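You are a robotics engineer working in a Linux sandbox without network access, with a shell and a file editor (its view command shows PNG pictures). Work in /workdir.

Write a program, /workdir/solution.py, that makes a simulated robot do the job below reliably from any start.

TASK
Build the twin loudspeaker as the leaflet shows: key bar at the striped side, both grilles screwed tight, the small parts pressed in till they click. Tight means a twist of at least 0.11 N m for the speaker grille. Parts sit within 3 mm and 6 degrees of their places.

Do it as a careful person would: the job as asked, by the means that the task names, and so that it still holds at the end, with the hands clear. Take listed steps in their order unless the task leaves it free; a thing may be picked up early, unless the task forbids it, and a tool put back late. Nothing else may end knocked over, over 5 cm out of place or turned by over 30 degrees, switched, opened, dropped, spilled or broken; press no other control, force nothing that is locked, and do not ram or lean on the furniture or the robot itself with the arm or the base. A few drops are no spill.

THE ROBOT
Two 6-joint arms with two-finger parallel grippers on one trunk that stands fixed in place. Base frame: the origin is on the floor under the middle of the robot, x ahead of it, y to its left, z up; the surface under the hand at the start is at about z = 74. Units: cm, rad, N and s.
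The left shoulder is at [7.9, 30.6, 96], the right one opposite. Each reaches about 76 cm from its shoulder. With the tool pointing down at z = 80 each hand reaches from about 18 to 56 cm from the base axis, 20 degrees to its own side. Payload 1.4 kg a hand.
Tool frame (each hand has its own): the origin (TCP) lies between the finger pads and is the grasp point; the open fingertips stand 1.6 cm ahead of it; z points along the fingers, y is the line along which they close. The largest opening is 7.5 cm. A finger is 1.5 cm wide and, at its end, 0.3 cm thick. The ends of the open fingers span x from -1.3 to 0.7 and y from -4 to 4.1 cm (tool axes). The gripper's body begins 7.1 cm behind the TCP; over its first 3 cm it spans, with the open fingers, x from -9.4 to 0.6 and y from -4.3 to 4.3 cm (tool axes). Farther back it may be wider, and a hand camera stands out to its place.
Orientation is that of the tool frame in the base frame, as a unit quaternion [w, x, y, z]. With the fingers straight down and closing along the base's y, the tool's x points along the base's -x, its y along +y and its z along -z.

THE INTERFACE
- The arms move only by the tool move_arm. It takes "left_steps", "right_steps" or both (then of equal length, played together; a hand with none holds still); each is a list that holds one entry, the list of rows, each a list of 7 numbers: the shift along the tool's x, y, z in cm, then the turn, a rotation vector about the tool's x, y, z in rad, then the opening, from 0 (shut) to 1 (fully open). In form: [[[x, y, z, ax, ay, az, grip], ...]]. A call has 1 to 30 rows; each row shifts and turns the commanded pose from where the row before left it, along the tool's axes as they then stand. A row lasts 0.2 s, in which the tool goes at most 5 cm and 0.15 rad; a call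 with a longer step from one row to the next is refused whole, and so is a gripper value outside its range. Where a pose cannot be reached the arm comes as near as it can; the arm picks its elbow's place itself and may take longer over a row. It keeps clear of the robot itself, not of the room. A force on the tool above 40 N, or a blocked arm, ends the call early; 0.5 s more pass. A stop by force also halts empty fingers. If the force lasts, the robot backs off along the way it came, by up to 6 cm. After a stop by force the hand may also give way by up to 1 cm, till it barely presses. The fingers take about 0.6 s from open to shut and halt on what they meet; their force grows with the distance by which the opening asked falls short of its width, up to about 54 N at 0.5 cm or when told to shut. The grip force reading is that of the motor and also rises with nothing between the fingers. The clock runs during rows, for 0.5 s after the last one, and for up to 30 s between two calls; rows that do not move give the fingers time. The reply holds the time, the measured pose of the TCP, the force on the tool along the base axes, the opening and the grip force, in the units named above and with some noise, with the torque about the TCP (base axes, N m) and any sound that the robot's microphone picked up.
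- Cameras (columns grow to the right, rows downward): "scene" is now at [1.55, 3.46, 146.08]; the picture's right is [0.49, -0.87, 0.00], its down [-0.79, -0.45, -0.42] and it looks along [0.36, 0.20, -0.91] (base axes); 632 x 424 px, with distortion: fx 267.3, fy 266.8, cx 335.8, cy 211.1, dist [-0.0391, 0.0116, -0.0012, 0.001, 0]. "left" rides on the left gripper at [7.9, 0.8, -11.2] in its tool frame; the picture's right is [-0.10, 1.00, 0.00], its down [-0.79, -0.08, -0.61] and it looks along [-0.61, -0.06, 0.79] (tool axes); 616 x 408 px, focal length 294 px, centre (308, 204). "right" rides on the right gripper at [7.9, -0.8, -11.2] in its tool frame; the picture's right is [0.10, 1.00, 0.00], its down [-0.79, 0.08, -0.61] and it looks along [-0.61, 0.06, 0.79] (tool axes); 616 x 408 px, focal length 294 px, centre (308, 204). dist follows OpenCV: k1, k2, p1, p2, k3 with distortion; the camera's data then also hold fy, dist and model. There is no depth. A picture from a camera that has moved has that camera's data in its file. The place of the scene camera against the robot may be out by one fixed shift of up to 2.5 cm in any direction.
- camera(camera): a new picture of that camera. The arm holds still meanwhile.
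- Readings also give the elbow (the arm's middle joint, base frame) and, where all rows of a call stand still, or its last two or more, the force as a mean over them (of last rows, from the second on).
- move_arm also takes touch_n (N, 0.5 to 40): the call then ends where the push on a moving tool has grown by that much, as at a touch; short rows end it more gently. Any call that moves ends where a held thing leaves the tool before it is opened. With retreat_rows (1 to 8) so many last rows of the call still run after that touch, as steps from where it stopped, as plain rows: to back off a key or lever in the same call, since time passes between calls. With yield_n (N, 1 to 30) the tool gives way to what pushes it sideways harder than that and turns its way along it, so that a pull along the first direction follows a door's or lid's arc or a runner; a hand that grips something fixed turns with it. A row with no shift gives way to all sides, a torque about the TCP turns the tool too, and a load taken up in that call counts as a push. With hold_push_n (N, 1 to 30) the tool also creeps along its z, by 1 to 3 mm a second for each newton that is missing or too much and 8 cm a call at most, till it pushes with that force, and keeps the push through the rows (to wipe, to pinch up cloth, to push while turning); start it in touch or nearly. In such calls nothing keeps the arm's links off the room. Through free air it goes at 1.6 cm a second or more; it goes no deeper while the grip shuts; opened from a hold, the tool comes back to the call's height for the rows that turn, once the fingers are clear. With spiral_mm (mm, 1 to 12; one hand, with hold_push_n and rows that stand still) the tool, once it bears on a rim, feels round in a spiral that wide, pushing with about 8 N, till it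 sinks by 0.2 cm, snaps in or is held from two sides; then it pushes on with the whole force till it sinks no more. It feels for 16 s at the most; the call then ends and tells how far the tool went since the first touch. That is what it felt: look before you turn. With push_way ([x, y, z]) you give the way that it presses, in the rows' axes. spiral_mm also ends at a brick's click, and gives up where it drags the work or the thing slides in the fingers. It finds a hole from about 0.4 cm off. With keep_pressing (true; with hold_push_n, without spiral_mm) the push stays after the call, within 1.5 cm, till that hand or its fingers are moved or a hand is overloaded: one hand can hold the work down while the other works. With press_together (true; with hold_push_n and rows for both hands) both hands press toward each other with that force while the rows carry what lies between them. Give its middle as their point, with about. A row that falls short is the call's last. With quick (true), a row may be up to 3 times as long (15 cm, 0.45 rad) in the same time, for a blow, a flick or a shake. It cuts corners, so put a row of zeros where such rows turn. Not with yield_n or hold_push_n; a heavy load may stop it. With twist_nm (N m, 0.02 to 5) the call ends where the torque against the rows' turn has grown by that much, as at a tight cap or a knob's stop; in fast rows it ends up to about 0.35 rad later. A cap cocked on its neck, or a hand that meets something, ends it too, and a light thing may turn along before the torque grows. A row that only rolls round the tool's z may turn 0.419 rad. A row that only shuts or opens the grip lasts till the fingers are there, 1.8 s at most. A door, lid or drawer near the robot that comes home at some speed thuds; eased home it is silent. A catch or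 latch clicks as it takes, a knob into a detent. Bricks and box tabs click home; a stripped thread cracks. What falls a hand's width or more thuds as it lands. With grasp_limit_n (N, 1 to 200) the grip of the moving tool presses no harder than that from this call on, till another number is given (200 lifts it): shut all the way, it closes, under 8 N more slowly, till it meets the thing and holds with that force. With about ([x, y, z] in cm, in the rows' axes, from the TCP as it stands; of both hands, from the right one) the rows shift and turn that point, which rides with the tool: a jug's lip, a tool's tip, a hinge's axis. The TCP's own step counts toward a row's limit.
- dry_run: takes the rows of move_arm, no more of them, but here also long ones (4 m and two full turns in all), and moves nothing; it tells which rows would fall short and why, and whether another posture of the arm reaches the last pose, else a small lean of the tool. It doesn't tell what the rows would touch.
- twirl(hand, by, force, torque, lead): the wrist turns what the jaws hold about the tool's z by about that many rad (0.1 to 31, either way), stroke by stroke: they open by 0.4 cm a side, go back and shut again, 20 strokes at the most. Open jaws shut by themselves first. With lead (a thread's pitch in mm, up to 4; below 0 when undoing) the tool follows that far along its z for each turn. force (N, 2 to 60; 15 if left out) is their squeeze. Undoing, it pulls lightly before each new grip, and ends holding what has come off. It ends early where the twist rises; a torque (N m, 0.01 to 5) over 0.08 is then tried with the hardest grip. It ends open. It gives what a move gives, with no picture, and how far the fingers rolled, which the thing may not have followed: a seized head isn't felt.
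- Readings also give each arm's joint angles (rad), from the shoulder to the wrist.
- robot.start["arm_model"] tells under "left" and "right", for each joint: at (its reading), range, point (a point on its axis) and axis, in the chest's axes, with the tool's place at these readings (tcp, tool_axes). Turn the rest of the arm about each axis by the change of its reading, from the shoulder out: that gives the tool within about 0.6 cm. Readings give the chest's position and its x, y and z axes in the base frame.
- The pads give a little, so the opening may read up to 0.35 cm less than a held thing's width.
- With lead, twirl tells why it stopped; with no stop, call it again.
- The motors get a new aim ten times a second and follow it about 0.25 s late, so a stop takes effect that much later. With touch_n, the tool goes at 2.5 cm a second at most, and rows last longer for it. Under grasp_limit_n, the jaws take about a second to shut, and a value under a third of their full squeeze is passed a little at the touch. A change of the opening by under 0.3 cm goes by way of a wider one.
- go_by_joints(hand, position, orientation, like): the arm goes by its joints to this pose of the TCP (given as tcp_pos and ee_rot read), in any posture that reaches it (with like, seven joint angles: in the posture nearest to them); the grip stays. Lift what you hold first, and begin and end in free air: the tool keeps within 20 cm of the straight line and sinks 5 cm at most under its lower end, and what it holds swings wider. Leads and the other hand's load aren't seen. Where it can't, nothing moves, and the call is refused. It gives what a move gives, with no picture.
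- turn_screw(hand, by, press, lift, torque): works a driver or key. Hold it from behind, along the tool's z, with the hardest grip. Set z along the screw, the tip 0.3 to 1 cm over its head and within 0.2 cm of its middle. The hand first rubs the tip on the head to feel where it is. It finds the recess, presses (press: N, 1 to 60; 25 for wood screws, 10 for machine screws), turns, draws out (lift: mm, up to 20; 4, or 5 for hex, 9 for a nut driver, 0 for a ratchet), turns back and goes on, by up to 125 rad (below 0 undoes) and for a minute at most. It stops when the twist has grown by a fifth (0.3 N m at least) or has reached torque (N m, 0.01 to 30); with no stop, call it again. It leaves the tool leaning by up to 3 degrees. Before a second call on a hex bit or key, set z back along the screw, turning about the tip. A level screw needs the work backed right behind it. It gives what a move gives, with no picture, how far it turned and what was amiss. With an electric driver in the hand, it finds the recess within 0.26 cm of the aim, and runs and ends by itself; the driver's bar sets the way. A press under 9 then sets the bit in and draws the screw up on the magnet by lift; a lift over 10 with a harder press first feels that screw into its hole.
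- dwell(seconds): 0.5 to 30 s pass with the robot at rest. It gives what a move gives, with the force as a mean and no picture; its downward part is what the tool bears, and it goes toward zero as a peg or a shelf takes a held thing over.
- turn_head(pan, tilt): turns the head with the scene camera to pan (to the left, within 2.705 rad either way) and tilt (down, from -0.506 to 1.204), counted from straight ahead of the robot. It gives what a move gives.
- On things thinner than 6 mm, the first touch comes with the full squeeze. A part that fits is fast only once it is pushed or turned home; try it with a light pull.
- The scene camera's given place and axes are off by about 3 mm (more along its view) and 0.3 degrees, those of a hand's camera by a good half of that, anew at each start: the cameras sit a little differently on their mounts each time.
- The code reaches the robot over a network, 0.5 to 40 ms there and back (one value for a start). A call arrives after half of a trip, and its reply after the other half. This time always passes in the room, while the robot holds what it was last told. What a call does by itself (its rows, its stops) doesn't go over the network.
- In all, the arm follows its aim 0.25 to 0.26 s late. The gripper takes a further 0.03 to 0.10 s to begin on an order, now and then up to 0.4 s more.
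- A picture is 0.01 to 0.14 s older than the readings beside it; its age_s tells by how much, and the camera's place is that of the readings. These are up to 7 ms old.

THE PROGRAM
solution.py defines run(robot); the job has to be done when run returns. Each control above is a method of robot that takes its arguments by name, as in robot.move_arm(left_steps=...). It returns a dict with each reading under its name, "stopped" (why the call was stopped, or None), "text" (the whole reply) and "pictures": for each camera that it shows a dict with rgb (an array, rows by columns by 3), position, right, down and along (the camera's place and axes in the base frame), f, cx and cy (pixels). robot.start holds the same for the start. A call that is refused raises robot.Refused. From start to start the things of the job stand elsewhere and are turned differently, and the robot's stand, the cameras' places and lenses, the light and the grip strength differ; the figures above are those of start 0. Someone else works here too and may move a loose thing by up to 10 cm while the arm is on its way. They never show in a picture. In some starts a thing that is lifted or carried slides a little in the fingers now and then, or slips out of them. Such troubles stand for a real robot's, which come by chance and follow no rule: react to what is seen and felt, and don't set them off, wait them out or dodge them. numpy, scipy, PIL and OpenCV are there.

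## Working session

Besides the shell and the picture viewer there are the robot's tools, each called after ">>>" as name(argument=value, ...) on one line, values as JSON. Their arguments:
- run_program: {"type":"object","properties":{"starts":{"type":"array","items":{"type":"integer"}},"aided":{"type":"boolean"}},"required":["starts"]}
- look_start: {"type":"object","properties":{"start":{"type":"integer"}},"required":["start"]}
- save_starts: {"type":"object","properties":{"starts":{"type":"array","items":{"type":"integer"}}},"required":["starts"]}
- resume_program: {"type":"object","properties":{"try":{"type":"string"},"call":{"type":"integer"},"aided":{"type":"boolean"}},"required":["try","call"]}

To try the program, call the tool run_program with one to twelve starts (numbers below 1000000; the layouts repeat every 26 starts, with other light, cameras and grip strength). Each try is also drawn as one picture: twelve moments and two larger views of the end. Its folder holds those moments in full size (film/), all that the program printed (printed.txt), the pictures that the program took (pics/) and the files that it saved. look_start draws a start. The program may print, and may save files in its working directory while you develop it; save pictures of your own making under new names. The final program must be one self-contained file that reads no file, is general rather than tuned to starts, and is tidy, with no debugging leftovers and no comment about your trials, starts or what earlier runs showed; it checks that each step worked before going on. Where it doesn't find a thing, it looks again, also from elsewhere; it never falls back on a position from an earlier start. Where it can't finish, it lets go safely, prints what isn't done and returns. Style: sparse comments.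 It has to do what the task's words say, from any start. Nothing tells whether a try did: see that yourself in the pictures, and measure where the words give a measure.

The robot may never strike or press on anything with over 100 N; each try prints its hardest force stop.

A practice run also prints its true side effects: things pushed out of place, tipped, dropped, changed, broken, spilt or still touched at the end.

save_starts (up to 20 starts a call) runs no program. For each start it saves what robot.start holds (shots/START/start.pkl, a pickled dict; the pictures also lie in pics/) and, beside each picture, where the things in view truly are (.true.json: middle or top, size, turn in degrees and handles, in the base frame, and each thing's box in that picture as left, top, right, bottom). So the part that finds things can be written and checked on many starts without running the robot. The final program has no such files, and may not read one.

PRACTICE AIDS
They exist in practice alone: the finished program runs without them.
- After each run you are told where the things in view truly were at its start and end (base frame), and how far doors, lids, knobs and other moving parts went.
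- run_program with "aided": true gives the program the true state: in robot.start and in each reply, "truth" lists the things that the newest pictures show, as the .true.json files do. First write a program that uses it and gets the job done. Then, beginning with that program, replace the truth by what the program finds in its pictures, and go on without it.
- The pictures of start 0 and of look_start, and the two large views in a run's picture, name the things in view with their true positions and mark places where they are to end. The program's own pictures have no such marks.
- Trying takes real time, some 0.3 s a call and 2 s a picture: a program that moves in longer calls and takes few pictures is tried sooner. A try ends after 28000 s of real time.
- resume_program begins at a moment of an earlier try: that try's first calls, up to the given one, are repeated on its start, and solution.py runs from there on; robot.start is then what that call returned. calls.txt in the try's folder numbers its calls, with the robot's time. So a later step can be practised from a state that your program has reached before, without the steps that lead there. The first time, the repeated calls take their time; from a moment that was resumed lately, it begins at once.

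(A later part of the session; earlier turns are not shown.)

```bash
cd /workdir && cat src/k_plan.py src/m_job.py
```

```text
# ---------------------------------------------------------------- choosing grips and places

TURNS = (0, 0.3, -0.3, 0.6, -0.6, 0.9, -0.9, 1.2, -1.2, 1.5, -1.5, 1.85, -1.85)
PITCHES = (0.17, 0.0, 0.32, -0.2, 0.46, 0.58, 0.7, 0.8, 0.9, -0.4, -0.55)
FAR_PITCHES = (0.7, 0.8, 0.88, 0.94, 0.98, 1.01, 1.04, 1.07, 1.1, 1.13)


class Seat:
    """Where a part belongs on its host, how deep it goes in and how much play it has there.
    press, for a part that clicks in, is the height at which fingertips push it home and how far apart.
    thread is how much further down a part screws. The finer the fit, the less the hand should lean,
    since its camera can't tell distance."""

    def __init__(self, name, on, at, depth, play, press=None, thread=0.0):
        self.name, self.on, self.local = name, on, Pose(at)
        self.depth, self.play, self.press, self.thread, self.thing = depth, play, press, thread, None
        self.short = 0.45 * depth if press else 0.05 if thread else 0.6
        self.lean = 0.3 if play < 0.15 else 0.6

    @property
    def host(self):
        return self.on.thing if isinstance(self.on, Seat) else self.on

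    @property
    def pose(self):
        return self.host.pose @ self.local


class Grip:
    """A way to hold a thing: the tool's pose and the middle of the grip, in the thing's frame.
    The open hand may come at it askew, and leave it to the pads to turn it square."""

    def __init__(self, arm, tool, point, width, cost, askew=Pose()):
        self.arm, self.tool, self.point, self.width, self.cost = arm, tool, np.array(point, float), width, cost
        self.strain, self.opening, self.askew = cost, None, askew

    @property
    def onset(self):
        return self.askew @ self.tool


class Place:
    """Where a held thing is to go, how far short of it the fingers let it come, and how wide they may open there."""

    def __init__(self, pose, cost, short, opening):
        self.pose, self.cost, self.short, self.opening = pose, cost, short, opening


def heading(R):
    return np.arctan2(-R[0, 1], R[1, 1])


def pitch_of(R):
    return np.arctan2(-R[2, 0], -R[2, 2])


def way_out(R):
    """The steepest way along which open fingers slide off what lies between them."""
    return unit(UP - R[2, 1] * R[:, 1])


class Planner(Motion):
    @staticmethod
    def strain(arm, pose):
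        """What it costs to work with the tool at this pose; infinite if it can't be done."""
        q = arm.joints(pose, 0.04)
        if q is None or arm.joints(pose.shifted(3 * UP), 0.01) is None:
            return np.inf
        margin = np.minimum(q - Q_LO, Q_HI - q)
        pitch = pitch_of(pose.R)
        return 4 * np.maximum(0.2 - margin, 0).sum() + 2 * max(0.65 + BEND - q[2], 0) + 0.12 * abs(q[5]) \
            + 0.3 * abs(q[4] - PI / 2) + abs(pitch - 0.15) + 2 * max(pitch - 0.5, 0) + max(-pitch, 0)

    def hand_gap(self, arm, pose, width, obstacles, table=True):
        pts, room = arm.points(width)
        gap = self.clearance(pose(pts), room, obstacles, 1.5, False)
        return min(gap, (pose(pts)[:, 2] - room).min() - TABLE + 0.2) if table else gap

    def grips(self, thing):
        """All grips that an arm can reach, the best first. Whether they are free is left to vet."""
        pose, out = thing.pose, []
        for rank, (point, closing, width, reach) in enumerate(thing.kind.grips):
            spot, any_way = pose(point), closing is None and abs(pose.R[2, 2]) > 0.97
            for arm in self.arms:
                azimuth, far = bearing(arm, spot)
                if any_way:
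                    ways = [rz(azimuth + turn)[:, 1] for turn in TURNS]
                else:
                    y = unit(np.cross(UP, pose.R[:, 2])) if closing is None else pose.R @ rz(closing)[:, 0]
                    ways = [y, -y] if abs(y[2]) < 0.75 else []
                for y in ways * int(far < 77):
                    z = unit(y * y[2] - UP)
                    square = np.c_[np.cross(y, z), y, z]
                    off, styles = wrap(azimuth - heading(square)), [(0, 0, 0, reach, PITCHES, 0.1 * rank)]
                    if far > (60 if abs(off) < 0.8 else 52) and abs(off) < (0.1 if any_way else 1.6):
                        spare = 0.07 * width if closing is None else np.ptp(pose(thing.kind.hull) @ square[:, 0]) / 2 - 0.7
                        styles += [(skew, roll, share * spare, 1.42, FAR_PITCHES, 1 + 5 * abs(skew) + 6 * abs(roll) + share)
                                   for skew in {0, np.clip(off, -0.3, 0.3), np.clip(off, -0.6, 0.6)}
                                   for share in ((0, 1, 2, 3, 4) if any_way else (0, 0.5, 1))
                                   for roll in (0, 0.2, -0.2, 0.4, -0.4)[:5 if far > 69 else 1]]
                    for skew, roll, back, out_by, pitches, penalty in styles:
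                        middle = spot + back * square[:, 0]
                        chord = np.sqrt(width ** 2 - 4 * max(back - 0.16, 0) ** 2) if any_way else width
                        for pitch in pitches:
                            R = square @ ry(-pitch)
                            askew = Pose(spot, rz(skew) @ rotm(roll * R[:, 2])) @ Pose(-spot)
                            tool = Pose(middle - R @ [0.05 + 0.25 * np.sin(pitch) * (out_by == reach), 0, out_by], R)
                            tool.p[2] += max(TABLE + 0.14 - tool(finger_points(width))[:, 2].min(), 0)
                            cost = self.strain(arm, askew @ tool) + penalty + thing.kind.mass * 1.5 * norm((middle - thing.centre)[:2])
                            if cost < np.inf:
                                out.append(Grip(arm, pose.inv @ tool, pose.inv(middle), chord, cost, pose.inv @ askew @ pose))
        return sorted(out, key=lambda g: g.cost)

    def vet(self, thing, grip, obstacles):
        """Find how wide the fingers may open on their way to a grip."""
        for rise in np.arange(0, 0.4 if thing.parent is None else 0.6, 0.05):
            lifted = grip.tool.shifted(rise * thing.pose.R[2])
            if thing.shape.distance(lifted(finger_points(grip.width + 0.5))).min() > 0.1 and (
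                    thing.parent is None or self.hand_gap(grip.arm, thing.pose @ lifted, grip.width + 0.4, obstacles) > 0.2):
                break
        else:
            return False
        arm, tool = grip.arm, thing.pose @ grip.askew @ lifted
        span, up = grip.width + norm(rotv(grip.askew.R)) * thing.kind.radius * 1.4, way_out(tool.R)
        for penalty, extra in ((0, 1.8), (0.2, 1.2), (0.7, 0.7), (1.5, 0.4)):
            opening = min(span + extra, OPEN)
            gap = min(self.hand_gap(arm, tool.shifted(h * up), w, obstacles)
                      for h, w in ((0, opening), (0, grip.width), (1.5, opening), (3, opening)))
            swept = np.concatenate([tool.shifted(h * up)(finger_points(opening)) for h in (0, 0.6, 1.3, 2)])
            if gap > 0.2 and thing.shape.distance(thing.pose.inv(swept)).min() > 0.09:
                view = max(self.hiding(tool.shifted(h * up)(arm.mount.p), thing.centre, thing) for h in (1, 3))
                grip.tool, grip.opening = lifted, opening
                grip.cost += penalty + 2 * max(0.3 - gap, 0) + 3 * view + max(0.8 - opening + span, 0)
                grip.cost += 1.5 * sum(a is arm and norm(tool.minus(p) * [1, 1, 1, 6, 6, 6]) < 2.2 for a, p in self.failed_grips)
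                return view < 1.5
        return False

    def place(self, grip, pose, obstacles, short=0.0, limit=np.inf):
        """Whether the grip can bring its thing to within short above this pose."""
        arm, tool = grip.arm, pose @ grip.tool
        if limit <= 0 or not -0.7 < pitch_of(tool.R) < 1.2 or abs(tool.R[2, 1]) > 0.75:
            return None
        cost = self.strain(arm, tool) + 2 * abs(tool.R[2, 1])
        if TRUNK.hides(pose.p + circle(0, 0, 1, 0, 4), tool(arm.mount.p), 0.4).any():
            return None
        rise = 0.0
        while rise <= short and cost + rise < limit:
            gap = self.hand_gap(arm, tool.shifted(rise * UP), grip.width, obstacles)
            for penalty, extra in ((0, 1.0), (0.4, 0.5)) * int(gap > 0.04):
                opening = min(grip.width + extra, OPEN)
                if all(self.hand_gap(arm, tool.shifted((rise + h) * UP), opening, obstacles) > (0.12 if h else 0.04) for h in (0, 0.5, 2)):
                    return Place(pose, cost + penalty + rise, rise, opening)
            rise += max(0.06, 0.05 - gap)
        return None

    def placing(self, grip, kind, pose, obstacles, short=0.1, limit=np.inf):
        """The best place among those that the thing's symmetry makes alike, or None."""
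        y = grip.tool.R[:, 1]
        if kind.period:
            turns = np.arange(0, 6.28, kind.period)
        elif abs(pose.R[2, 2]) > 0.97:
            turns = (bearing(grip.arm, pose.p)[0] - heading(pose.R @ grip.tool.R) + np.array(TURNS)) * np.sign(pose.R[2, 2])
        else:
            turns = np.arctan2(pose.R[2, 1], pose.R[2, 0]) - np.arctan2(y[1], y[0]) + np.array([PI / 2, -PI / 2])
        best = None
        for turn in turns:
            found = self.place(grip, pose @ Pose(R=rz(turn)), obstacles, short, limit)
            if found and found.cost < limit:
                best, limit = found, found.cost
        return best

    def offers(self, thing, obstacles):
        """The free grips, about the best first, without those that a round thing makes alike."""
        given = []
        for grip in self.grips(thing):
            key = grip.arm, round(pitch_of(thing.pose.R @ grip.tool.R), 2), round(grip.point[2], 1)
            if given.count(key) < 3 and self.vet(thing, grip, obstacles):
                if not thing.kind.period and abs(thing.pose.R[2, 2]) > 0.97:
                    given += [key] * (3 if grip.cost < grip.strain + 0.1 else 1)
                given += [key] * int(grip.strain > 3)
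                yield grip

    def choose(self, thing, pose, short=0.1, offers=None, obstacles=None, lean=np.inf):
        """The cheapest way to bring a thing to a pose in one move: cost, grip and place."""
        obstacles, best = obstacles or self.obstacles(thing), (np.inf, None, None)
        for grip in offers or self.offers(thing, obstacles):
            if grip.strain > best[0]:
                break
            cost = grip.cost + 0.2 * (grip.arm not in self.unparked) + 20 * max(pitch_of(grip.tool.R) - lean, 0)
            place = self.placing(grip, thing.kind, pose, obstacles, short, best[0] - cost)
            if place:
                best = cost + place.cost, grip, place
        return best

    def room_at(self, points, but, keep_off=None):
        """How far each point of the table is from everything on it, and from the case if it stood at keep_off."""
        P = np.c_[points, np.full(len(points), TABLE + 0.3)]
        out = np.minimum(self.inland(P), P[:, 0] - 19)
        if keep_off is not None:
            out = np.minimum(out, norm(np.maximum(np.abs(keep_off.inv(P)[:, :2]) - [11.3, 5.8], 0)) - 0.7)
        for t in self.things:
            if t is not but and t.parent is None:
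                lo, hi, Q = t.kind.hull.min(0)[:2], t.kind.hull.max(0)[:2], t.pose.inv(P)[:, :2]
                gap = norm(Q - np.clip(Q, lo, hi)) if t.name in LARGE else norm((P - t.centre)[:, :2]) - t.kind.radius
                out = np.minimum(out, gap - 1.0 * (t.name in ("case", "leaflet")))
        return out

    def spots(self, thing, toward, keep_off=None):
        """Free spots of the table within easy reach as cost, place and turn (None for any), the best first."""
        grid = np.stack(np.meshgrid(np.arange(26, 58, 2.0), np.arange(-56, 57, 2.0)), -1).reshape(-1, 2)
        far = np.array([norm(grid - shoulder(arm.side)[:2]) for arm in toward]).min(0)
        grid, far = grid[(far < 56) & (far > 24)], far[(far < 56) & (far > 24)]
        cost = 0.12 * np.maximum(far - 43, 0) + 0.1 * np.maximum(30 - far, 0) + 0.02 * norm(grid - thing.centre[:2])
        if thing.name in SMALL:
            room = self.room_at(grid, thing, keep_off) - thing.kind.radius
            out = [(c + 0.25 * max(5.5 - r, 0), p, None) for c, p, r in zip(cost, grid, room) if r > 1.5]
        else:
            plan = np.array([(x, y, 0) for x in np.linspace(-11, 11, 11) for y in np.linspace(-5.5, 5.5, 6)])
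            out = []
            for yaw in np.arange(12) * PI / 12:
                room = self.room_at((grid[:, None] + (plan @ rz(yaw).T)[:, :2]).reshape(-1, 2), thing, keep_off)
                out += [(c + 0.5 * max(3 - r, 0), p, yaw) for c, p, r in zip(cost, grid, room.reshape(len(grid), -1).min(1)) if r > 1.0]
        return sorted(out, key=lambda o: o[0])

    def staging(self, thing, seat=None, keep_off=None):
        """The cheapest way to put a thing down elsewhere, from where it goes well to its seat: cost, grip and place."""
        kind, here, obstacles = thing.kind, thing.local, self.obstacles(thing)
        offers = list(self.offers(thing, obstacles))
        toward = [min(self.arms, key=lambda a: bearing(a, seat.pose.p)[1])] if seat else self.arms
        spots, options = [], []
        for cost, spot, yaw in self.spots(thing, toward, keep_off) + self.spots(thing, self.arms, keep_off):
            reached = any(bearing(arm, np.r_[spot, 0])[1] < 60 for arm in {g.arm for g in offers})
            if reached and len(spots) < 6 and all(norm(spot - p) > 9 or yaw != y for _, p, y in spots):
                spots.append((cost, spot, yaw))
        for cost, spot, yaw in spots * bool(offers):
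            for R in kind.rests[:1] if here.tilt < 0.1 else kind.rests + kind.leans * int(here.tilt > 2):
                level = abs(R[2, 2]) > 0.999
                for turn in np.arange(0, kind.period + 0.01 if level else 6.28, PI / 6) if yaw is None else (yaw, yaw + PI):
                    pose = kind.resting(*spot, rz(turn) @ R)
                    first, grip, place = self.choose(thing, pose, 0.1, offers, obstacles)
                    if grip and (norm(pose.p - here.p) > 5 or norm(place.pose.minus(here)[3:]) > 0.4):
                        options.append((first + cost, grip, place))
        best = np.inf, None, None
        for cost, grip, place in sorted(options, key=lambda o: o[0])[:40]:
            if cost + 0.5 < best[0]:
                thing.local = place.pose
                onward = self.choose(thing, seat.pose, seat.short, lean=seat.lean)[0] if seat else np.inf
                thing.local = here
                best = min(best, (cost + min(onward, 7 * bool(seat) + 4 * place.pose.tilt), grip, place), key=lambda o: o[0])
        return best

    def accessible(self, seat, obstacles):
        """Whether some grip leaves room for the hand at a seat."""
        thing = self.named(seat.name)[0]
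        here, thing.local = thing.local, seat.pose
        grips, thing.local = self.grips(thing), here
        high = seat.pose.shifted(seat.short * UP)
        return any(self.hand_gap(g.arm, high @ g.tool, g.width + 1, obstacles) > 0.2 for g in grips if g.cost < 1.3)

    def bench_spots(self, case):
< truncated lines 263-267 >
...= np.array([(*p, 0) for p in COLLARS + POSTS])
        corners = np.array([(x, y, 0) for x in (-11.3, 11.3) for y in (-5.8, 5.8)])
        bases = np.array([shoulder(side)[:2] for side in SIDES])
        P = np.concatenate(skins)
        starts = np.cumsum([0] + [len(s) for s in skins])[:-1]
        size = np.array([0 if t.name in LARGE else t.kind.radius for t in others])
        fixed = np.array([t.name in ("rack", "leaflet") for t in others])
        dear = np.array([9.0 if t.name == "baffle" else 4.0 if t.kind.size < 3.5 else 2.5 for t in others])
        poses = [flat(x, y, pose.yaw + turn) for x in np.arange(24, 48, 2.0) for y in np.arange(-24, 25, 2.0)
                 for turn in np.radians(np.arange(-90, 91, 15))]
        for at in poses + [pose]:
            far = norm(at(marks)[:, None, :2] - bases)
            if far[:2].min(1).max() > 45.5 or far.min() < 24 or self.inland(at(corners)).min() < 0.5 or at(corners)[:, 0].min() < 19:
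                continue
            gap = np.minimum.reduceat(norm(np.maximum(np.abs(at.inv(P)[:, :2]) - [11.3, 5.8], 0)), starts) - size
            blocked = (gap < 1.2) & (at is not pose)
            if not (blocked & fixed).any():
                cost = dear[blocked].sum() + 0.6 * (np.maximum(3.5 - gap, 0) * ~blocked * ~fixed).sum() \
                    + 0.2 * np.maximum(far.max(0) - 48, 0).sum() + 1.5 * (at is not pose) + 0.5 * abs(wrap(at.yaw - pose.yaw)) \
                    + 0.5 * max(far[:2].min(1).max() - 42, 0) + 0.3 * max(23 - at(corners)[:, 0].min(), 0)
                out.append((cost, at, [t for t, b in zip(others, blocked) if b]))
        return sorted(out, key=lambda o: o[0])


# ---------------------------------------------------------------- the job

FLOOR = 0.57


class Job(Handler):
    plan = ()

    def seats(self):
        """The leaflet's steps, one after the other."""
        case = self.named("case")[0]
        board, baffle = Seat("amplifier", case, (4.8, -1.4, 0.92), 0.76, 0.06), Seat("baffle", case, (0, 0, DECK), 0.6, 0.11)
        out = [Seat("pad", case, (x, 3.8, FLOOR), 0.9, 0.2) for x in (-5, 5)]
        out += [Seat("battery", case, (-4.8, -1.4, FLOOR), 0.8, 0.18), board,
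                Seat("radio", board, (*SOCKET, 0.3), 0.53, 0.04, (1.38, 0)), baffle]
        out += [Seat("rivet", baffle, (*p, 0.55 - 1.355), 1.305, 0.06, (1.98, 0)) for p in POSTS]
        out += [Seat("driver", baffle, (*c, 0.5 - 2.31), 0.42, 0.11) for c in COLLARS]
        out += [Seat("grille", baffle, (*c, 0.92), 0.15, 0.1, thread=0.3) for c in COLLARS]
        out += [Seat("tube", baffle, (0, -0.5, 0.5 - 2.8), 2.8, 0.05, (3.4, 1.85)),
                Seat("tweeter", baffle, (0, 3.3, 0.5 - 1.11), 1.11, 0.05, (1.73, 1.85))]
        return out + [Seat(name, baffle, (KEYS[name], -3.8, 1.4 - 0.82), 0.82, 0.06, (2.15 if name == "knob" else 1.55, 0))
                      for name in ("knob", "yellow", "white", "red")]

    def missing(self, names=KINDS):
        return [name for name in names if name != "leaflet" and len(self.named(name)) < KINDS[name].count]

    def sweep_table(self, names, least, region=True):
        """Look where the least has been seen so far, till nothing is missing or that is no longer worth it."""
        reach = np.min([norm(CELLS[:, :2] - shoulder(side)[:2]) for side in SIDES], 0)
        free, eyes = (self.inland(CELLS) > 1) & (reach < 79) & region, []
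        for t in self.things:
            if t.name in LARGE:
                Q = t.pose.inv(CELLS)[:, :2]
                free &= ((Q < t.kind.hull.min(0)[:2] - 1) | (Q > t.kind.hull.max(0)[:2] + 1)).any(1)
        cells = CELLS[free]
        apart = norm(cells[:, None] - cells)
        while self.missing(names) and len(eyes) < 24:
            worth = self.unseen[free] * (2 + np.exp(-(apart / 9) ** 2) @ self.unseen[free]) ** 0.5
            if worth.max(initial=0) < least:
                return
            point = cells[np.argmax(worth - (0.01 * norm(cells - eyes[-1]) if eyes else 0))]
            say("search", self.missing(names), point, "%.2f" % worth.max())
            view = self.look_at(point, 26, eyes)
            self.unseen[norm(CELLS - point) < 5] *= 0.4
            if view:
                eyes.append(view.cam.p)
                self.scan(view, 42)
                self.inspect()

    def doubt_surplus(self):
        for t in self.things:
            t.sure &= t.parent is not None or t.name in LARGE or len(self.named(t.name)) <= t.kind.count
        self.inspect(17)

    def search(self, names, spot=None, least=0.25):
        """Look in ever more places till none of these kinds is missing."""
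        if spot is not None:
            self.unseen = np.maximum(self.unseen, 0.15 + np.exp(-(norm(CELLS - spot) / 11) ** 2))
            self.sweep_table(names, 1.0, norm(CELLS - spot) < 16)
        for pan in (0, 0.55, -0.55):
            if self.missing(names):
                self.survey(pan)
                self.inspect()
        self.doubt_surplus()
        self.sweep_table(names, least)

    def refind(self, thing):
        """Find a large thing again after it has moved."""
        for pan in (0, 0.4, -0.4):
            for arm in self.arms:
                self.park(arm)
            self.robot.turn_head(pan=pan, tilt=1.0)
            thing.attach(None)
            thing.put(flat(*thing.pose.p[:2], thing.pose.yaw), 5.0, 0.3)
            if self.observe(self.head.view(), thing, 0.35).good:
                thing.stir(0.3, 0.02)
                view = self.look_at(thing.centre, 30, thing=thing)
                if view and self.observe(view, thing).good:
                    break
        thing.astray = False

    def put_away(self, arm):
        """Set down what the hand holds on a free spot."""
        thing, obstacles = arm.held, self.obstacles()
        arm.hold.tool = thing.local.inv
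        for R in thing.kind.rests:
            for _, spot, yaw in self.spots(thing, [arm])[:30]:
                for turn in np.arange(6) * PI / 3 if yaw is None else (yaw,):
                    place = self.placing(arm.hold, thing.kind, thing.kind.resting(*spot, rz(turn) @ R), obstacles)
                    if place:
                        return self.set_down(arm, place)
        raise Trouble("no place to put the %s down" % thing.name)

    def recover(self, lost):
        """Get the hands free, and find out where a thing has got to."""
        for arm in self.arms:
            if arm in self.unparked:
                self.rise(arm, 3)
            if arm.held:
                self.put_away(arm)
        if lost in self.things and lost.parent is not None:
            try:
                return self.locate(lost)
            except Lost as error:
                if error.args[0] is not lost:
                    raise
        if lost is not None and lost.name in LARGE:
            self.refind(lost)
        elif lost in self.things:
            self.forget(lost)
            self.search([lost.name], lost.centre)

    def attempt(self, step, *details):
        lost, failed = [], False
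        for _ in range(12):
            try:
                while failed:
                    self.recover(lost[-1] if lost else None)
                    lost = lost[:-1]
                    failed = bool(lost)
                for thing in [t for t in self.things if t.astray and t.parent is None]:
                    self.refind(thing)
                return step(*details)
            except Lost as error:
                print("Looking for the %s again." % error.args[0].name)
                say(traceback.format_exc(-2), self.robot.n)
                lost, failed = lost + [error.args[0]] * (error.args[0] not in lost), True
            except Trouble as error:
                if "nowhere" in str(error): raise
                print("Trying again: %s." % error)
                say(traceback.format_exc(-2), self.robot.n)
                failed = True
        raise Trouble("a step keeps failing")

    def shift(self, thing, grip, place):
        if grip is None:
            raise Trouble("no way to move the %s" % thing.name)
        say("shift", thing, grip.arm.side, "pitch %.0f" % np.degrees(pitch_of(thing.pose.R @ grip.tool.R)), place.pose.p, "tilt %.0f" % np.degrees(place.pose.tilt))
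        self.pick(thing, grip)
        self.set_down(grip.arm, place)

    def bring_case(self):
        case = self.named("case")[0]
        here, inside = case.local, [seat for seat in self.plan if seat.on is case and self.named(seat.name)]
        for cost, pose, blocking in self.bench_spots(case)[:60]:
            case.local = pose
            handy = all(self.accessible(seat, self.obstacles(*self.named(seat.name), *blocking)) for seat in inside)
            case.local = here
            if not handy:
                continue
            if pose is here:
                return
            if self.choose(case, pose, obstacles=self.obstacles(case, *blocking))[1]:
                say("case to", pose.p, np.degrees(pose.yaw), blocking, "cost %.1f" % cost)
                for thing in blocking:
                    self.shift(thing, *self.staging(thing, None, pose)[1:])
                return self.shift(case, *self.choose(case, pose)[1:])
        raise Trouble("no place for the case")

    def make_room(self, thing):
        """Have another look at a part that can't be gripped and at its neighbours, and move the nearest one away."""
        def neighbours():
            return sorted((t for t in self.things if t.name in SMALL and t.parent is None and norm(t.centre - spot) < 10),
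                          key=lambda t: norm(t.centre - spot) - t.kind.radius)

        spot = thing.centre
        count = len(neighbours())
        for t in neighbours():
            t.sure = False
        self.inspect(19)
        if len(neighbours()) == count:
            for t in neighbours():
                grip, place = self.staging(t)[1:]
                if grip:
                    return self.shift(t, grip, place)

    def fetch(self, seat):
        """Pick up a part for a seat, by way of other spots if it is far off or lies badly. Tells the hand and the place."""
        for moves in range(4):
            for again in range(2):
                if all(t.fitted for t in self.named(seat.name)):
                    self.unseen = np.maximum(self.unseen, 0.4 * again)
                    self.search([seat.name])
            loose = [t for t in self.named(seat.name) if not t.fitted]
            loose = [t for t in loose if t.parent is not None] or loose
            if not loose:
                raise Trouble("the %s is nowhere to be seen" % seat.name)
            cost, grip, place, thing = min([(*self.choose(t, seat.pose, seat.short, lean=seat.lean), t) for t in loose], key=lambda p: p[0])
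            if cost > 3.5 + moves:
                detour = min([(*self.staging(t, seat), t) for t in loose], key=lambda p: p[0])
                if detour[0] + 1.5 < cost:
                    self.shift(detour[3], *detour[1:3])
                    continue
                if grip is None:
                    self.make_room(thing)
                    continue
            say("fit", thing, grip.arm.side, "pitch %.0f" % np.degrees(pitch_of(thing.pose.R @ grip.tool.R)), "cost %.1f short %.1f" % (cost, place.short))
            local = seat.host.pose.inv @ place.pose
            self.pick(thing, grip)
            place.pose = seat.host.pose @ local
            return grip.arm, place
        raise Trouble("no way to fit the " + seat.name)

    def fit(self, seat):
        begun = [t for t in self.named(seat.name) if t.parent is seat.host and not t.fitted
                 and (t.turned > 0 if seat.thread else t.clicked or self.in_line(t, 0.6 * seat.depth * bool(seat.press)))]
        if begun:
            arm, thing = None, begun[0]
        else:
            arm, place = self.fetch(seat)
            thing = arm.held
            self.insert(arm, place, seat)
        self.make_fast(arm, thing, seat)
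        thing.local = thing.home.shifted(-seat.thread * UP)
        self.belief.reset(thing.at, [0.6 * seat.play, 0.6 * seat.play, 0.03, 0.003, 0.003, 0.6 * seat.play / thing.kind.radius])
        thing.fitted, seat.thing = True, thing

    def get_bearings(self):
        """Find the large things and calibrate the arms on them. Tells whether they stood still meanwhile."""
        surveys = [self.survey(pan) for pan in (0, 0.4, -0.4) if self.missing(LARGE)]
        if not self.named("case") or not self.named("baffle"):
            return False
        large = [t for t in self.things if t.name in ("case", "baffle", "rack")]
        x, y = np.mean([t.centre[:2] for t in large], 0)
        self.robot.turn_head(pan=float(np.arctan2(y, x)), tilt=1.0)
        before = self.head.view()
        where, good = self.taken(before, large, 2), all(self.calibrate(arm, 6) for arm in self.arms[::-1])
        for thing in large:
            eyes = []
            while good and thing.kind.period > PI and not thing.sure:
                view = len(eyes) < 5 and self.look_at(thing.centre, 25, eyes, thing)
                good = bool(view)
                if view:
                    eyes.append(view.cam.p)
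                    self.see_large(view)
        for arm in self.arms:
            self.park(arm)
        self.head.place_camera(surveys[0])
        self.find_table(surveys[0])
        change = cv2.blur(self.head.view().soft - before.soft, (3, 3))[where]
        say("bearings", good, (np.abs(change - np.median(change, 0)).max(1) > 20).sum(), self.robot.n)
        return good and (np.abs(change - np.median(change, 0)).max(1) > 20).sum() < 40

    def get_ready(self):
        for arm in self.arms:
            arm.find_fingers(arm.view(self.robot.start["pictures"][arm.side]))
        blank = self.belief.x.copy(), self.belief.P.copy()
        for _ in range(4):
            self.belief.restart(*blank)
            if self.get_bearings():
                break
        else:
            raise Trouble("the case and the baffle can't be made out")
        self.inspect()
        self.search(SMALL, least=1.9)
        self.plan, self.wary = self.seats(), True

    def build(self):
        self.get_ready()
        self.attempt(self.bring_case)
        for seat in self.plan:
            self.attempt(self.fit, seat)

    def finish(self):
        for arm in self.arms:
            try:
                if arm.held:
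                    self.rise(arm, 3)
                    self.put_away(arm)
                self.park(arm)
            except (Trouble, Lost, self.robot.Refused) as error:
                print("The %s hand isn't clear: %s." % (arm.side, error))


def run(robot):
    job = Job(robot)
    try:
        job.build()
    except (Trouble, Lost, robot.Refused) as error:
        print("Stopped: %s." % error)
    job.finish()
    undone = [seat.name for seat in job.plan if seat.thing is None] if job.plan else ["all parts"]
    print("Not fitted: %s." % ", ".join(undone) if undone else "The loudspeaker is built.")
```

```bash
cd /workdir && cat src/d_parts.py src/c_hand.py src/e_belief.py
```

```text
# ---------------------------------------------------------------- the parts
# Each frame has its origin under the part's middle. The case's striped side faces -y.

POSTS = [(a * 9.9, b * 4.4) for a in (-1, 1) for b in (1, -1)]
COLLARS = [(-6.4, 1.2), (6.4, 1.2)]
KEYS = {"red": -5.0, "white": -2.2, "yellow": 0.6, "knob": 4.6}
SOCKET = (-2.2, 0.5)
DECK = 4.4


def case_shape():
    S = Shape().paint("teal").box(0, 0, 11.1, 5.6, 0, 0.4)
    for s in (1, -1):
        S.box(0, s * 5.69, 11.3, 0.11, 0, 5).box(s * 11.19, 0, 0.11, 5.8, 0, 5)
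    S.pen(1, LIGHT, TEAL).rect(0, 0, 11.28, 5.78, 5, 0.4)
    S.pen(0.7, LIGHT).rect(0, 0, 11.055, 5.555, 5, 0.3, hole=True)
    S.paint(None)
    for x, y in POSTS:
        S.box(x, y, 0.795, 0.795, 0.4, 4.41).pen(1, LIGHT).rect(x, y, 0.795, 0.795, 4.41, 0.25)
        S.pen(1.5, LIGHT).rect(x, y, 0.29, 0.29, 4.41, 0.05, hole=True)
    S.pen(0.7, LIGHT)
    for x, y, u, v, half in ((5, 3.8, 2.79, 1.47, 0.45), (-5, 3.8, 2.79, 1.47, 0.45), (-4.8, -1.4, 3.79, 2.13, 0.7)):
        for a in (1, -1):
            for b in (1, -1):
                for bar in ((x + a * u, y + b * (v - half + 0.09), 0.09, half),
                            (x + a * (u - half + 0.09), y + b * v, half, 0.09)):
                    S.box(*bar, 0.4, 1.31).rect(*bar, 1.31, 0.1)
    for a in (1, -1):
        S.ring(4.8 + a * 2.7, -1.4 + a * 1.7, 0.29, 0.85)
    return S


def baffle_shape(loose):
    S = Shape().paint("slate")
    holes = [(*c, 1.955) for c in COLLARS] + [(0, 3.3, 1.03), (0, -0.5, 1.03)] + [(*p, 0.32) for p in POSTS]
    S.box(0, 0, 10.94, 5.44, 0.02, 0.48, holes)
    if loose:
        S.pen(1, LIGHT, DARK).rect(0, 0, 10.94, 5.44, 0.48, 0.2).pen(1, DARK).rect(0, 0, 10.94, 5.44, 0.02, 0.2)
    for x, y, r in holes:
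        S.pen(1 if r > 1 else 2, LIGHT, DARK if loose else ANY).ring(x, y, r, 0.48, hole=True)
        if loose:
            S.pen(1, DARK).ring(x, y, r, 0.02, hole=True)
    S.pen(0.6, LIGHT)
    for x, y in COLLARS:
        S.drum(x, y, 2.495, 0.48, 0.92, 2.31).ring(x, y, 2.495, 0.92).ring(x, y, 2.31, 0.92, hole=True)
    S.box(0, -3.8, 6.6, 1.2, 0.48, 1.4).rect(0, -3.8, 6.6, 1.2, 1.4, 0.3)
    for name, x in KEYS.items():
        S.pen(2, LIGHT).ring(x, -3.8, 0.32, 1.4, hole=True)
        if name != "knob":
            S.pen(1.2, LIGHT).ring(x, -3.8, 0.72, 1.4, hole=True).ring(x, -3.8, 0.91, 1.4)
    return S


def pin_shape(paint, cue, r, z0, z1, bevel):
    """A round head on a stem with a ball end."""
    S = Shape(0.12).paint("dim").lump(np.r_[circle(0, 0, 0.25, 0), circle(0, 0, 0.25, z0)])
    S.paint("mirror" if paint == "silver" else paint).drum(0, 0, r - 0.015, z0, z1 - bevel)
    S.paint(paint).drum(0, 0, r - bevel, z1 - bevel, z1 - 0.5 * bevel)
    S.paint(None).drum(0, 0, 0.22, 0.2, z0).drum(0, 0, 0.14, 0.07, 0.2)
    if bevel > 0.1:
        S.pen(1, ANY, cue, rounded=1.55 * bevel).ring(0, 0, r, z1).pen(0.4).ring(0, 0, r - bevel, z1)
        S.pen(0.5, LIGHT, cue).ring(0, 0, r, z1 - bevel)
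    else:
        S.pen(1.5, ANY if paint == "silver" else LIGHT, cue).ring(0, 0, r - 0.3 * bevel, z1 - 0.3 * bevel)
    weight = 0.5 if paint == "silver" else 1
    S.pen(weight, ANY, cue, True, 0.03).ring(0, 0, r, z0).pen(weight, cue).flank(0, 0, r, z0, r, z1 - 0.13)
    return S.flank(0, 0, 0.25, 0.2, 0.25, z0).pen(2 * weight, ANY, cue, True, 0.24).ring(0, 0, 0.25, 0)


def tube_shape():
    S = Shape(0.16).paint("orange").drum(0, 0, 0.98, 0, 2.8).turned(1.35, 2.8, 3.4, ORANGE, rounded=0.12)
    S.pen(1, ORANGE).flank(0, 0, 0.98, 0.1, 0.98, 2.8).pen(1, ANY, ORANGE, True).ring(0, 0, 0.98, 0)
    return S.pen(1, LIGHT).ring(0, 0, 0.825, 3.4, hole=True)


def tweeter_shape():
    S = Shape(0.16).paint("steel").drum(0, 0, 0.98, 0, 1.11).turned(1.35, 1.11, 1.73, ANY, ANY, 0.13)
    S.pen(0.5).flank(0, 0, 0.98, 0.1, 0.98, 1.11).pen(0.5, under=True).ring(0, 0, 0.98, 0)
    S.paint("black").lump(np.r_[circle(0, 0, 0.78, 1.73), circle(0, 0, 0.45, 2.07), [(0, 0, 2.2)]])
    return S.paint(None).drum(0, 0, 0.6, 1.73, 1.98).pen(1.5, LIGHT).ring(0, 0, 0.79, 1.73, hole=True)


def driver_shape():
    S = Shape(0.22).paint("steel").drum(0, 0, 1.28, 0, 1.02).pen(0.5).flank(0, 0, 1.28, 0, 1.28, 1.02).ring(0, 0, 1.28, 0)
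    S.paint("black").lump(np.r_[circle(0, 0, 1.3, 1.02), circle(0, 0, 2.06, 2.31)]).turned(2.2, 2.31, 3, DARK)
    S.paint(None).drum(0, 0, 1.28, 1.02, 2.31).drum(0, 0, 1.65, 1.7, 2.31)
    return S.flank(0, 0, 1.3, 1.02, 2.06, 2.31).pen(1, ANY, DARK, True).ring(0, 0, 1.28, 1.02)


def seated_driver_shape():
    S = Shape(0.22).drum(0, 0, 1.28, 0, 2.31).drum(0, 0, 2.19, 2.31, 2.98, 1.95)
    return S.pen(1, LIGHT, ANY).ring(0, 0, 2.2, 3).pen(1, LIGHT).ring(0, 0, 1.94, 3, hole=True).pen(0.5).ring(0, 0, 0.69, 2.44)


def grille_shape():
    return Shape().paint("cream").turned(2.95, 0, 1.0, ANY).drum(0, 0, 2.5, 1.0, 1.12)


def pad_shape():
    return Shape(0.2).paint("foam").block(2.5, 1.2, 0.05, 1.95, ANY, 0.05).pen(0.5).uprights(0, 0, 2.5, 1.2, 0.1, 1.9)


def battery_shape():
    S = Shape(0.22).paint("blue").block(3.5, 1.86, 0, 1.8, BLUE, 0.55)
    return S.paint("white").box(0, 0, 0.82, 1.22, 1.7, 1.8).pen(1, BLUE).rect(0, 0, 0.82, 1.22, 1.8, hole=True)


def radio_shape():
    S = Shape(0.12).paint("gold").box(0, 0, 0.15, 0.6, 0, 0.6).pen(0.5, ANY, YELLOW, True).rect(0, 0, 0.15, 0.6, 0.03)
    S.paint("red").box(0, 0, 0.92, 1.3, 0.6, 0.7)
    S.pen(1, ANY, RED, True).rect(0, 0, 0.92, 1.3, 0.62).pen(1, ANY, RED).rect(0, 0, 0.92, 1.3, 0.7)
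    S.box(0, 0, 0.8, 1.12, 0.7, 1.35).pen(1, LIGHT, RED).rect(0, 0, 0.8, 1.12, 1.35)
    return S.paint("steel").box(0, 0, 0.61, 0.82, 1.35, 1.38).pen(1.5, RED).rect(0, 0, 0.61, 0.82, 1.38, hole=True)


def amplifier_shape():
    S = Shape(0.18).paint("green").box(0, 0, 3.3, 2.3, 0, 0.16)
    S.pen(1, LIGHT, GREEN).rect(0, 0, 3.3, 2.3, 0.16, 0.15).pen(1, ANY, GREEN, True).rect(0, 0, 3.3, 2.3, 0, 0.15)
    S.paint("steel").box(0.5, 0, 1.11, 1.11, 0.16, 1.35).pen(0.6, GREY).rect(0.5, 0, 1.11, 1.11, 0.16)
    S.pen(0.6, LIGHT).rect(0.5, 0, 1.11, 1.11, 1.35)
    S.paint("black").box(*SOCKET, 0.44, 0.95, 0.16, 0.83).pen(1, LIGHT, GREY).rect(*SOCKET, 0.44, 0.95, 0.83)
    S.pen(1, DARK).rect(*SOCKET, 0.44, 0.95, 0.16).pen(1, LIGHT).rect(*SOCKET, 0.17, 0.63, 0.83, 0.02, hole=True)
    for s in (1, -1):
        S.pen(1.5, GREEN).ring(s * 2.7, s * 1.7, 0.21, 0.16, hole=True)
    for y in (-0.55, -1.52):
        S.drum(2.65, y, 0.36, 0.16, 1.3).pen(0.4, GREY).ring(2.65, y, 0.36, 1.3).flank(2.65, y, 0.36, 0.16, 0.36, 1.3)
    return S


def rack_shape():
    return Shape(0.3).paint("navy").block(10.05, 4.38, 0, 1.17, BLUE)


def leaflet_shape():
    S = Shape().paint("white").lump([(x, y, z) for y in (-22.2, 22.2) for x, z in ((-1, 0), (15, 24.5), (18, 0))]).paint(None)
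    for u in np.arange(12) / 12:
        S.box(9 + 7 * u, 0, 9 - 7 * u, 21.2, 25 * u, 25 * u + 2.1)
    return S


class Kind:
    """period is the turn about z that leaves the part as it was, 0 for a round one.
    A grip is a point between the pads, the way they close (None for any), the width, and how far out on the fingers.
    It can lie as in rests, and falls back to one of them from those in leans."""

    def __init__(self, shape, count, period, grips=(), mass=0.01, flips=True):
        self.shape, self.count, self.period, self.grips, self.mass = shape, count, period, grips, mass
        self.hull = np.concatenate([P for P, _ in shape.lumps])
        self.size = np.ptp(self.hull, axis=0).max()
        bulk = [np.ptp(P, axis=0).prod() for P, _ in shape.lumps]
        self.centre = np.average([P.mean(0) for P, _ in shape.lumps], 0, bulk)
        self.radius = norm(self.hull - self.centre).max()
        self.skin = np.r_[self.hull, shape.E[::4, :3]] if self.size > 4.5 else self.hull
        self.paints = {colour for _, colour in shape.lumps}
        self.rests = [np.eye(3)]
        for turn, span in ((rx, 181), (ry, 181 if period else 0)):
            ways = [turn(a) for a in np.radians(np.arange(-2, span + 4, 2))]
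            high = [((self.centre - self.hull) @ R[2]).max() for R in ways]
            self.rests += [ways[i] for i in range(8, len(ways) - 1)
                           if high[i - 1] > high[i] <= high[i + 1] and (flips or ways[i][2, 2] > -0.9)]
        self.leans = [rotm(0.35 * unit(rotv(R))) @ R for R in self.rests if -0.1 < R[2, 2] < 0.9]

    def resting(self, x, y, R, floor=TABLE):
        """The pose with the centre over x, y and the lowest point on the floor."""
        return Pose(np.r_[[x, y] - (R @ self.centre)[:2], floor - (self.hull @ R[2]).min() * (R[2, 2] < 0.9999)], R)


def kinds():
    def round_kind(shape, count, z, width, out, flips=True):
        return Kind(shape, count, 0, [((0, 0, z), None, width, out)], flips=flips)

    walls = [((x, s * 5.67, 4.0), PI / 2, 0.25, 0.6) for s in (1, -1) for x in (0, -2, 2, -4, 4, -6, 6)]
    walls += [((s * 11.17, y, 3.7), 0, 0.25, 0.6) for s in (1, -1) for y in (0, -1.5, 1.5)]
    out = {
        "case": Kind(case_shape(), 1, 2 * PI, walls, 0.27),
        "rack": Kind(rack_shape(), 1, PI),
        "leaflet": Kind(leaflet_shape(), 1, 2 * PI),
        "baffle": Kind(baffle_shape(True), 1, 2 * PI, [((x, -3.8, 1.05), PI / 2, 2.4, 1.15) for x in (0, -1.5, 1.5, -3, 3)], 0.12),
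        "pad": Kind(pad_shape(), 2, PI, [((0, 0, 1.5), 0, 5.0, 1.0), ((0, 0, 1.3), PI / 2, 2.4, 0.8)], flips=False),
        "battery": Kind(battery_shape(), 1, PI, [((0, 0, 1.0), PI / 2, 3.7, 0.9), ((0, 0, 1.0), 0, 7.0, 0.9)], 0.06),
        "amplifier": Kind(amplifier_shape(), 1, 2 * PI, [((0.5, 0, 0.9), way, 2.2, 1.1) for way in (PI / 2, 0)], 0.02),
        "radio": Kind(radio_shape(), 1, PI, [((0, 0, 1.15), PI / 2, 2.24, 1.33), ((0, 0, 1.15), 0, 1.6, 1.33)]),
        "rivet": round_kind(pin_shape("cream", ANY, 0.695, 1.355, 1.98, 0.14), 4, 1.65, 1.4, 1.2),
        "driver": Kind(driver_shape(), 2, 0, [((0, 0, 2.6), None, 4.4, 1.2), ((0, 0, 2.8), None, 4.4, 1.33), ((0, 0, 0.5), None, 2.56, 1.1)]),
        "grille": round_kind(grille_shape(), 2, 0.65, 5.9, 1.2, False),
        "tube": round_kind(tube_shape(), 1, 3.1, 2.7, 1.2),
        "tweeter": round_kind(tweeter_shape(), 1, 1.42, 2.7, 1.2),
        "knob": round_kind(pin_shape("silver", ANY, 1.06, 0.82, 2.15, 0.07), 1, 1.6, 2.1, 1.05),
    }
    for name, cue in (("yellow", YELLOW), ("white", ANY), ("red", RED)):
        out[name] = round_kind(pin_shape(name, cue, 0.69, 0.82, 1.55, 0.06), 1, 1.22, 1.4, 1.2)
    return out


KINDS = kinds()
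SEATED = {"baffle": baffle_shape(False), "driver": seated_driver_shape()}


# ---------------------------------------------------------------- the hand

OPEN = 7.5
TIP = 1.58


def finger_shape(width):
    """The outlines of both fingers as their own camera sees them."""
    S = Shape(0.14).pen(1, DARK)
    outer = [(0.593, 0.31, 1.4), (0.593, 0.782, -1.2), (0.593, 2.041, -4.2)]
    inner = [(-4.483, 0.189, -3), (-2.554, 0.088, -0.6), (-1.704, 0.046, 0.4), (-0.777, 0.013, 1.2)]
    for s in (1, -1):
        for line in (outer, inner, [(0.593, 0.24, 1.503), (0.593, 0.02, 1.503)]):
            P = ((np.array(line) + [0, width / 2, 0]) * [1, s, 1])[::-s]
            for a, b in zip(P, P[1:]):
                S.line(a, b, 0.01)
    return S


def gripper_mask(view, mount, width):
    """The pixels of a hand camera that its own gripper covers."""
    mask = np.zeros((view.h, view.w), np.uint8)
    mask[284:] = 1
    tip = [(0.6, 0, 1.5), (0.6, 0.28, 1.5), (-0.4, 0, 1.55), (-0.4, 0.28, 1.55)]
    mid = [(0.6, 0.1, -1.2), (0.6, 0.78, -1.2), (-1.68, 0.05, 0.4), (-3.05, 0.12, -1.2)]
    root = [(0.6, 2.3, -4.8), (0.6, 2.65, -5.5), (0.6, 2.65, -7), (0.6, 0.3, -5.5), (-6.6, 0.3, -5.5)]
    for s in (1, -1):
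        for part in (tip + mid, mid + root):
            pts = (np.array(part) + [0, width / 2, 0]) * [1, s, 1]
            cv2.fillConvexPoly(mask, cv2.convexHull(np.rint(view.lens(mount.inv(pts))).astype(np.int32)), 1)
    return cv2.dilate(mask, np.ones((3, 3), np.uint8)) > 0


def finger_surface():
    pts = []
    for i, z in enumerate(np.r_[np.arange(TIP, -3, -0.22), -3.3, -3.8, -4.3, -4.8, -5.4, -6]):
        back = np.interp(z, [-7, -5.5, 0.4, 1.2, TIP], [-7.2, -6.6, -1.7, -0.8, -0.45])
        thick = np.interp(z, [-5.5, -1.2, TIP], [2.6, 0.78, 0.28])
        xs = np.linspace(back, 0.6, 2 if i % 3 else int(min(2.5 + (0.6 - back) / 0.8, 6)))
        pts += [(x, thick, z) for x in xs] + [(x, 0, z) for x in (back, 0.6)]
    return np.array(pts)


FINGER = finger_surface()


def finger_points(width):
    one = FINGER + [0, width / 2, 0]
    return np.r_[one, one * [1, -1, 1]]


def body_points(side):
    """Points of the gripper's body, wrist and camera, and how much room each needs around it."""
    body = [(x, y, -7.1) for x in (-9.4, -7, -4.5, -2, 0.7) for y in (-5.5, -3.3, -1.1, 1.1, 3.3, 5.5)]
    body += [(x, y, -10.2) for x in (-9.4, 0.7) for y in (-5.5, 0, 5.5)]
    wrist = [(-4.4, 0, z) for z in (-14, -18, -22, -26)]
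    lens = cam_mount(side)([(x, y, z) for x in (-1.2, 1.2) for y in (-1.2, 1.2) for z in (-2.4, 0)])
    return np.r_[body, wrist, lens, [(2, 0, -13), (5, 0, -12.6)]], np.r_[[0.5] * 36, [5] * 4, [0.1] * 8, 1.2, 1.2]


# ---------------------------------------------------------------- what is believed

class Belief:
    """One Kalman filter over the errors of the arms and cameras and the poses of all things."""

    def __init__(self):
        self.x, self.P, self.things, self.spare = np.zeros(0), np.zeros((0, 0)), [], []

    def restart(self, x, P):
        self.x, self.P, self.things[:], self.spare = x.copy(), P.copy(), [], []

    def block(self, sigma):
        n, m = len(self.x), len(sigma)
        if not self.spare:
            self.x, self.P = np.pad(self.x, (0, m)), np.pad(self.P, (0, m))
        at = self.spare.pop() if self.spare else slice(n, n + m)
        self.reset(at, sigma)
        return at

    def release(self, at):
        self.spare.append(at)

    def reset(self, at, sigma):
        self.P[at] = self.P[:, at] = 0
        self.loosen(at, sigma)

    def loosen(self, at, sigma):
        self.P[at, at] += np.diag(np.square(sigma))

    def loosen_along(self, at, way):
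        way = np.pad(way, (0, 3))
        self.P[at, at] += np.outer(way, way)

    def fade(self, at, keep, sigma):
        self.x[at] *= keep
        self.P[at] *= keep
        self.P[:, at] *= keep
        self.loosen(at, np.asarray(sigma) * np.sqrt(1 - keep ** 2))

    def rows(self, *parts):
        G = np.zeros((len(parts[0][1]), len(self.x)))
        for at, J in parts:
            G[:, at] += J
        return G

    def spread(self, G):
        return G @ self.P @ G.T

    def redefine(self, at, G):
        """From now on the states at stand for G x."""
        self.P[at] = G @ self.P
        self.P[:, at] = self.P @ G.T

    def know(self, G, change, sigma):
        """G x is found to be off by change, give or take sigma."""
        K = self.P @ G.T @ np.linalg.inv(self.spread(G) + np.diag(np.square(sigma)))
        self.update(K @ change, K @ G @ self.P)

    def learn(self, G, S, change, info):
        """G x had the covariance S, and a measurement with that information has moved it by change."""
        K = self.P @ G.T @ np.linalg.inv(S)
        self.update(K @ change, K @ (S - np.linalg.inv(np.linalg.inv(S) + info)) @ K.T)

    def update(self, step, gain):
        self.x += step
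        self.P -= (gain + gain.T) / 2
        for thing in self.things:
            thing.local = thing.local.nudged(self.x[thing.at])
            self.x[thing.at] = 0


def carried(point, to):
    """Maps a small shift and turn about point to the same motion about to."""
    T = np.eye(6)
    T[:3, 3:] = -skew(to - point)
    return T
```

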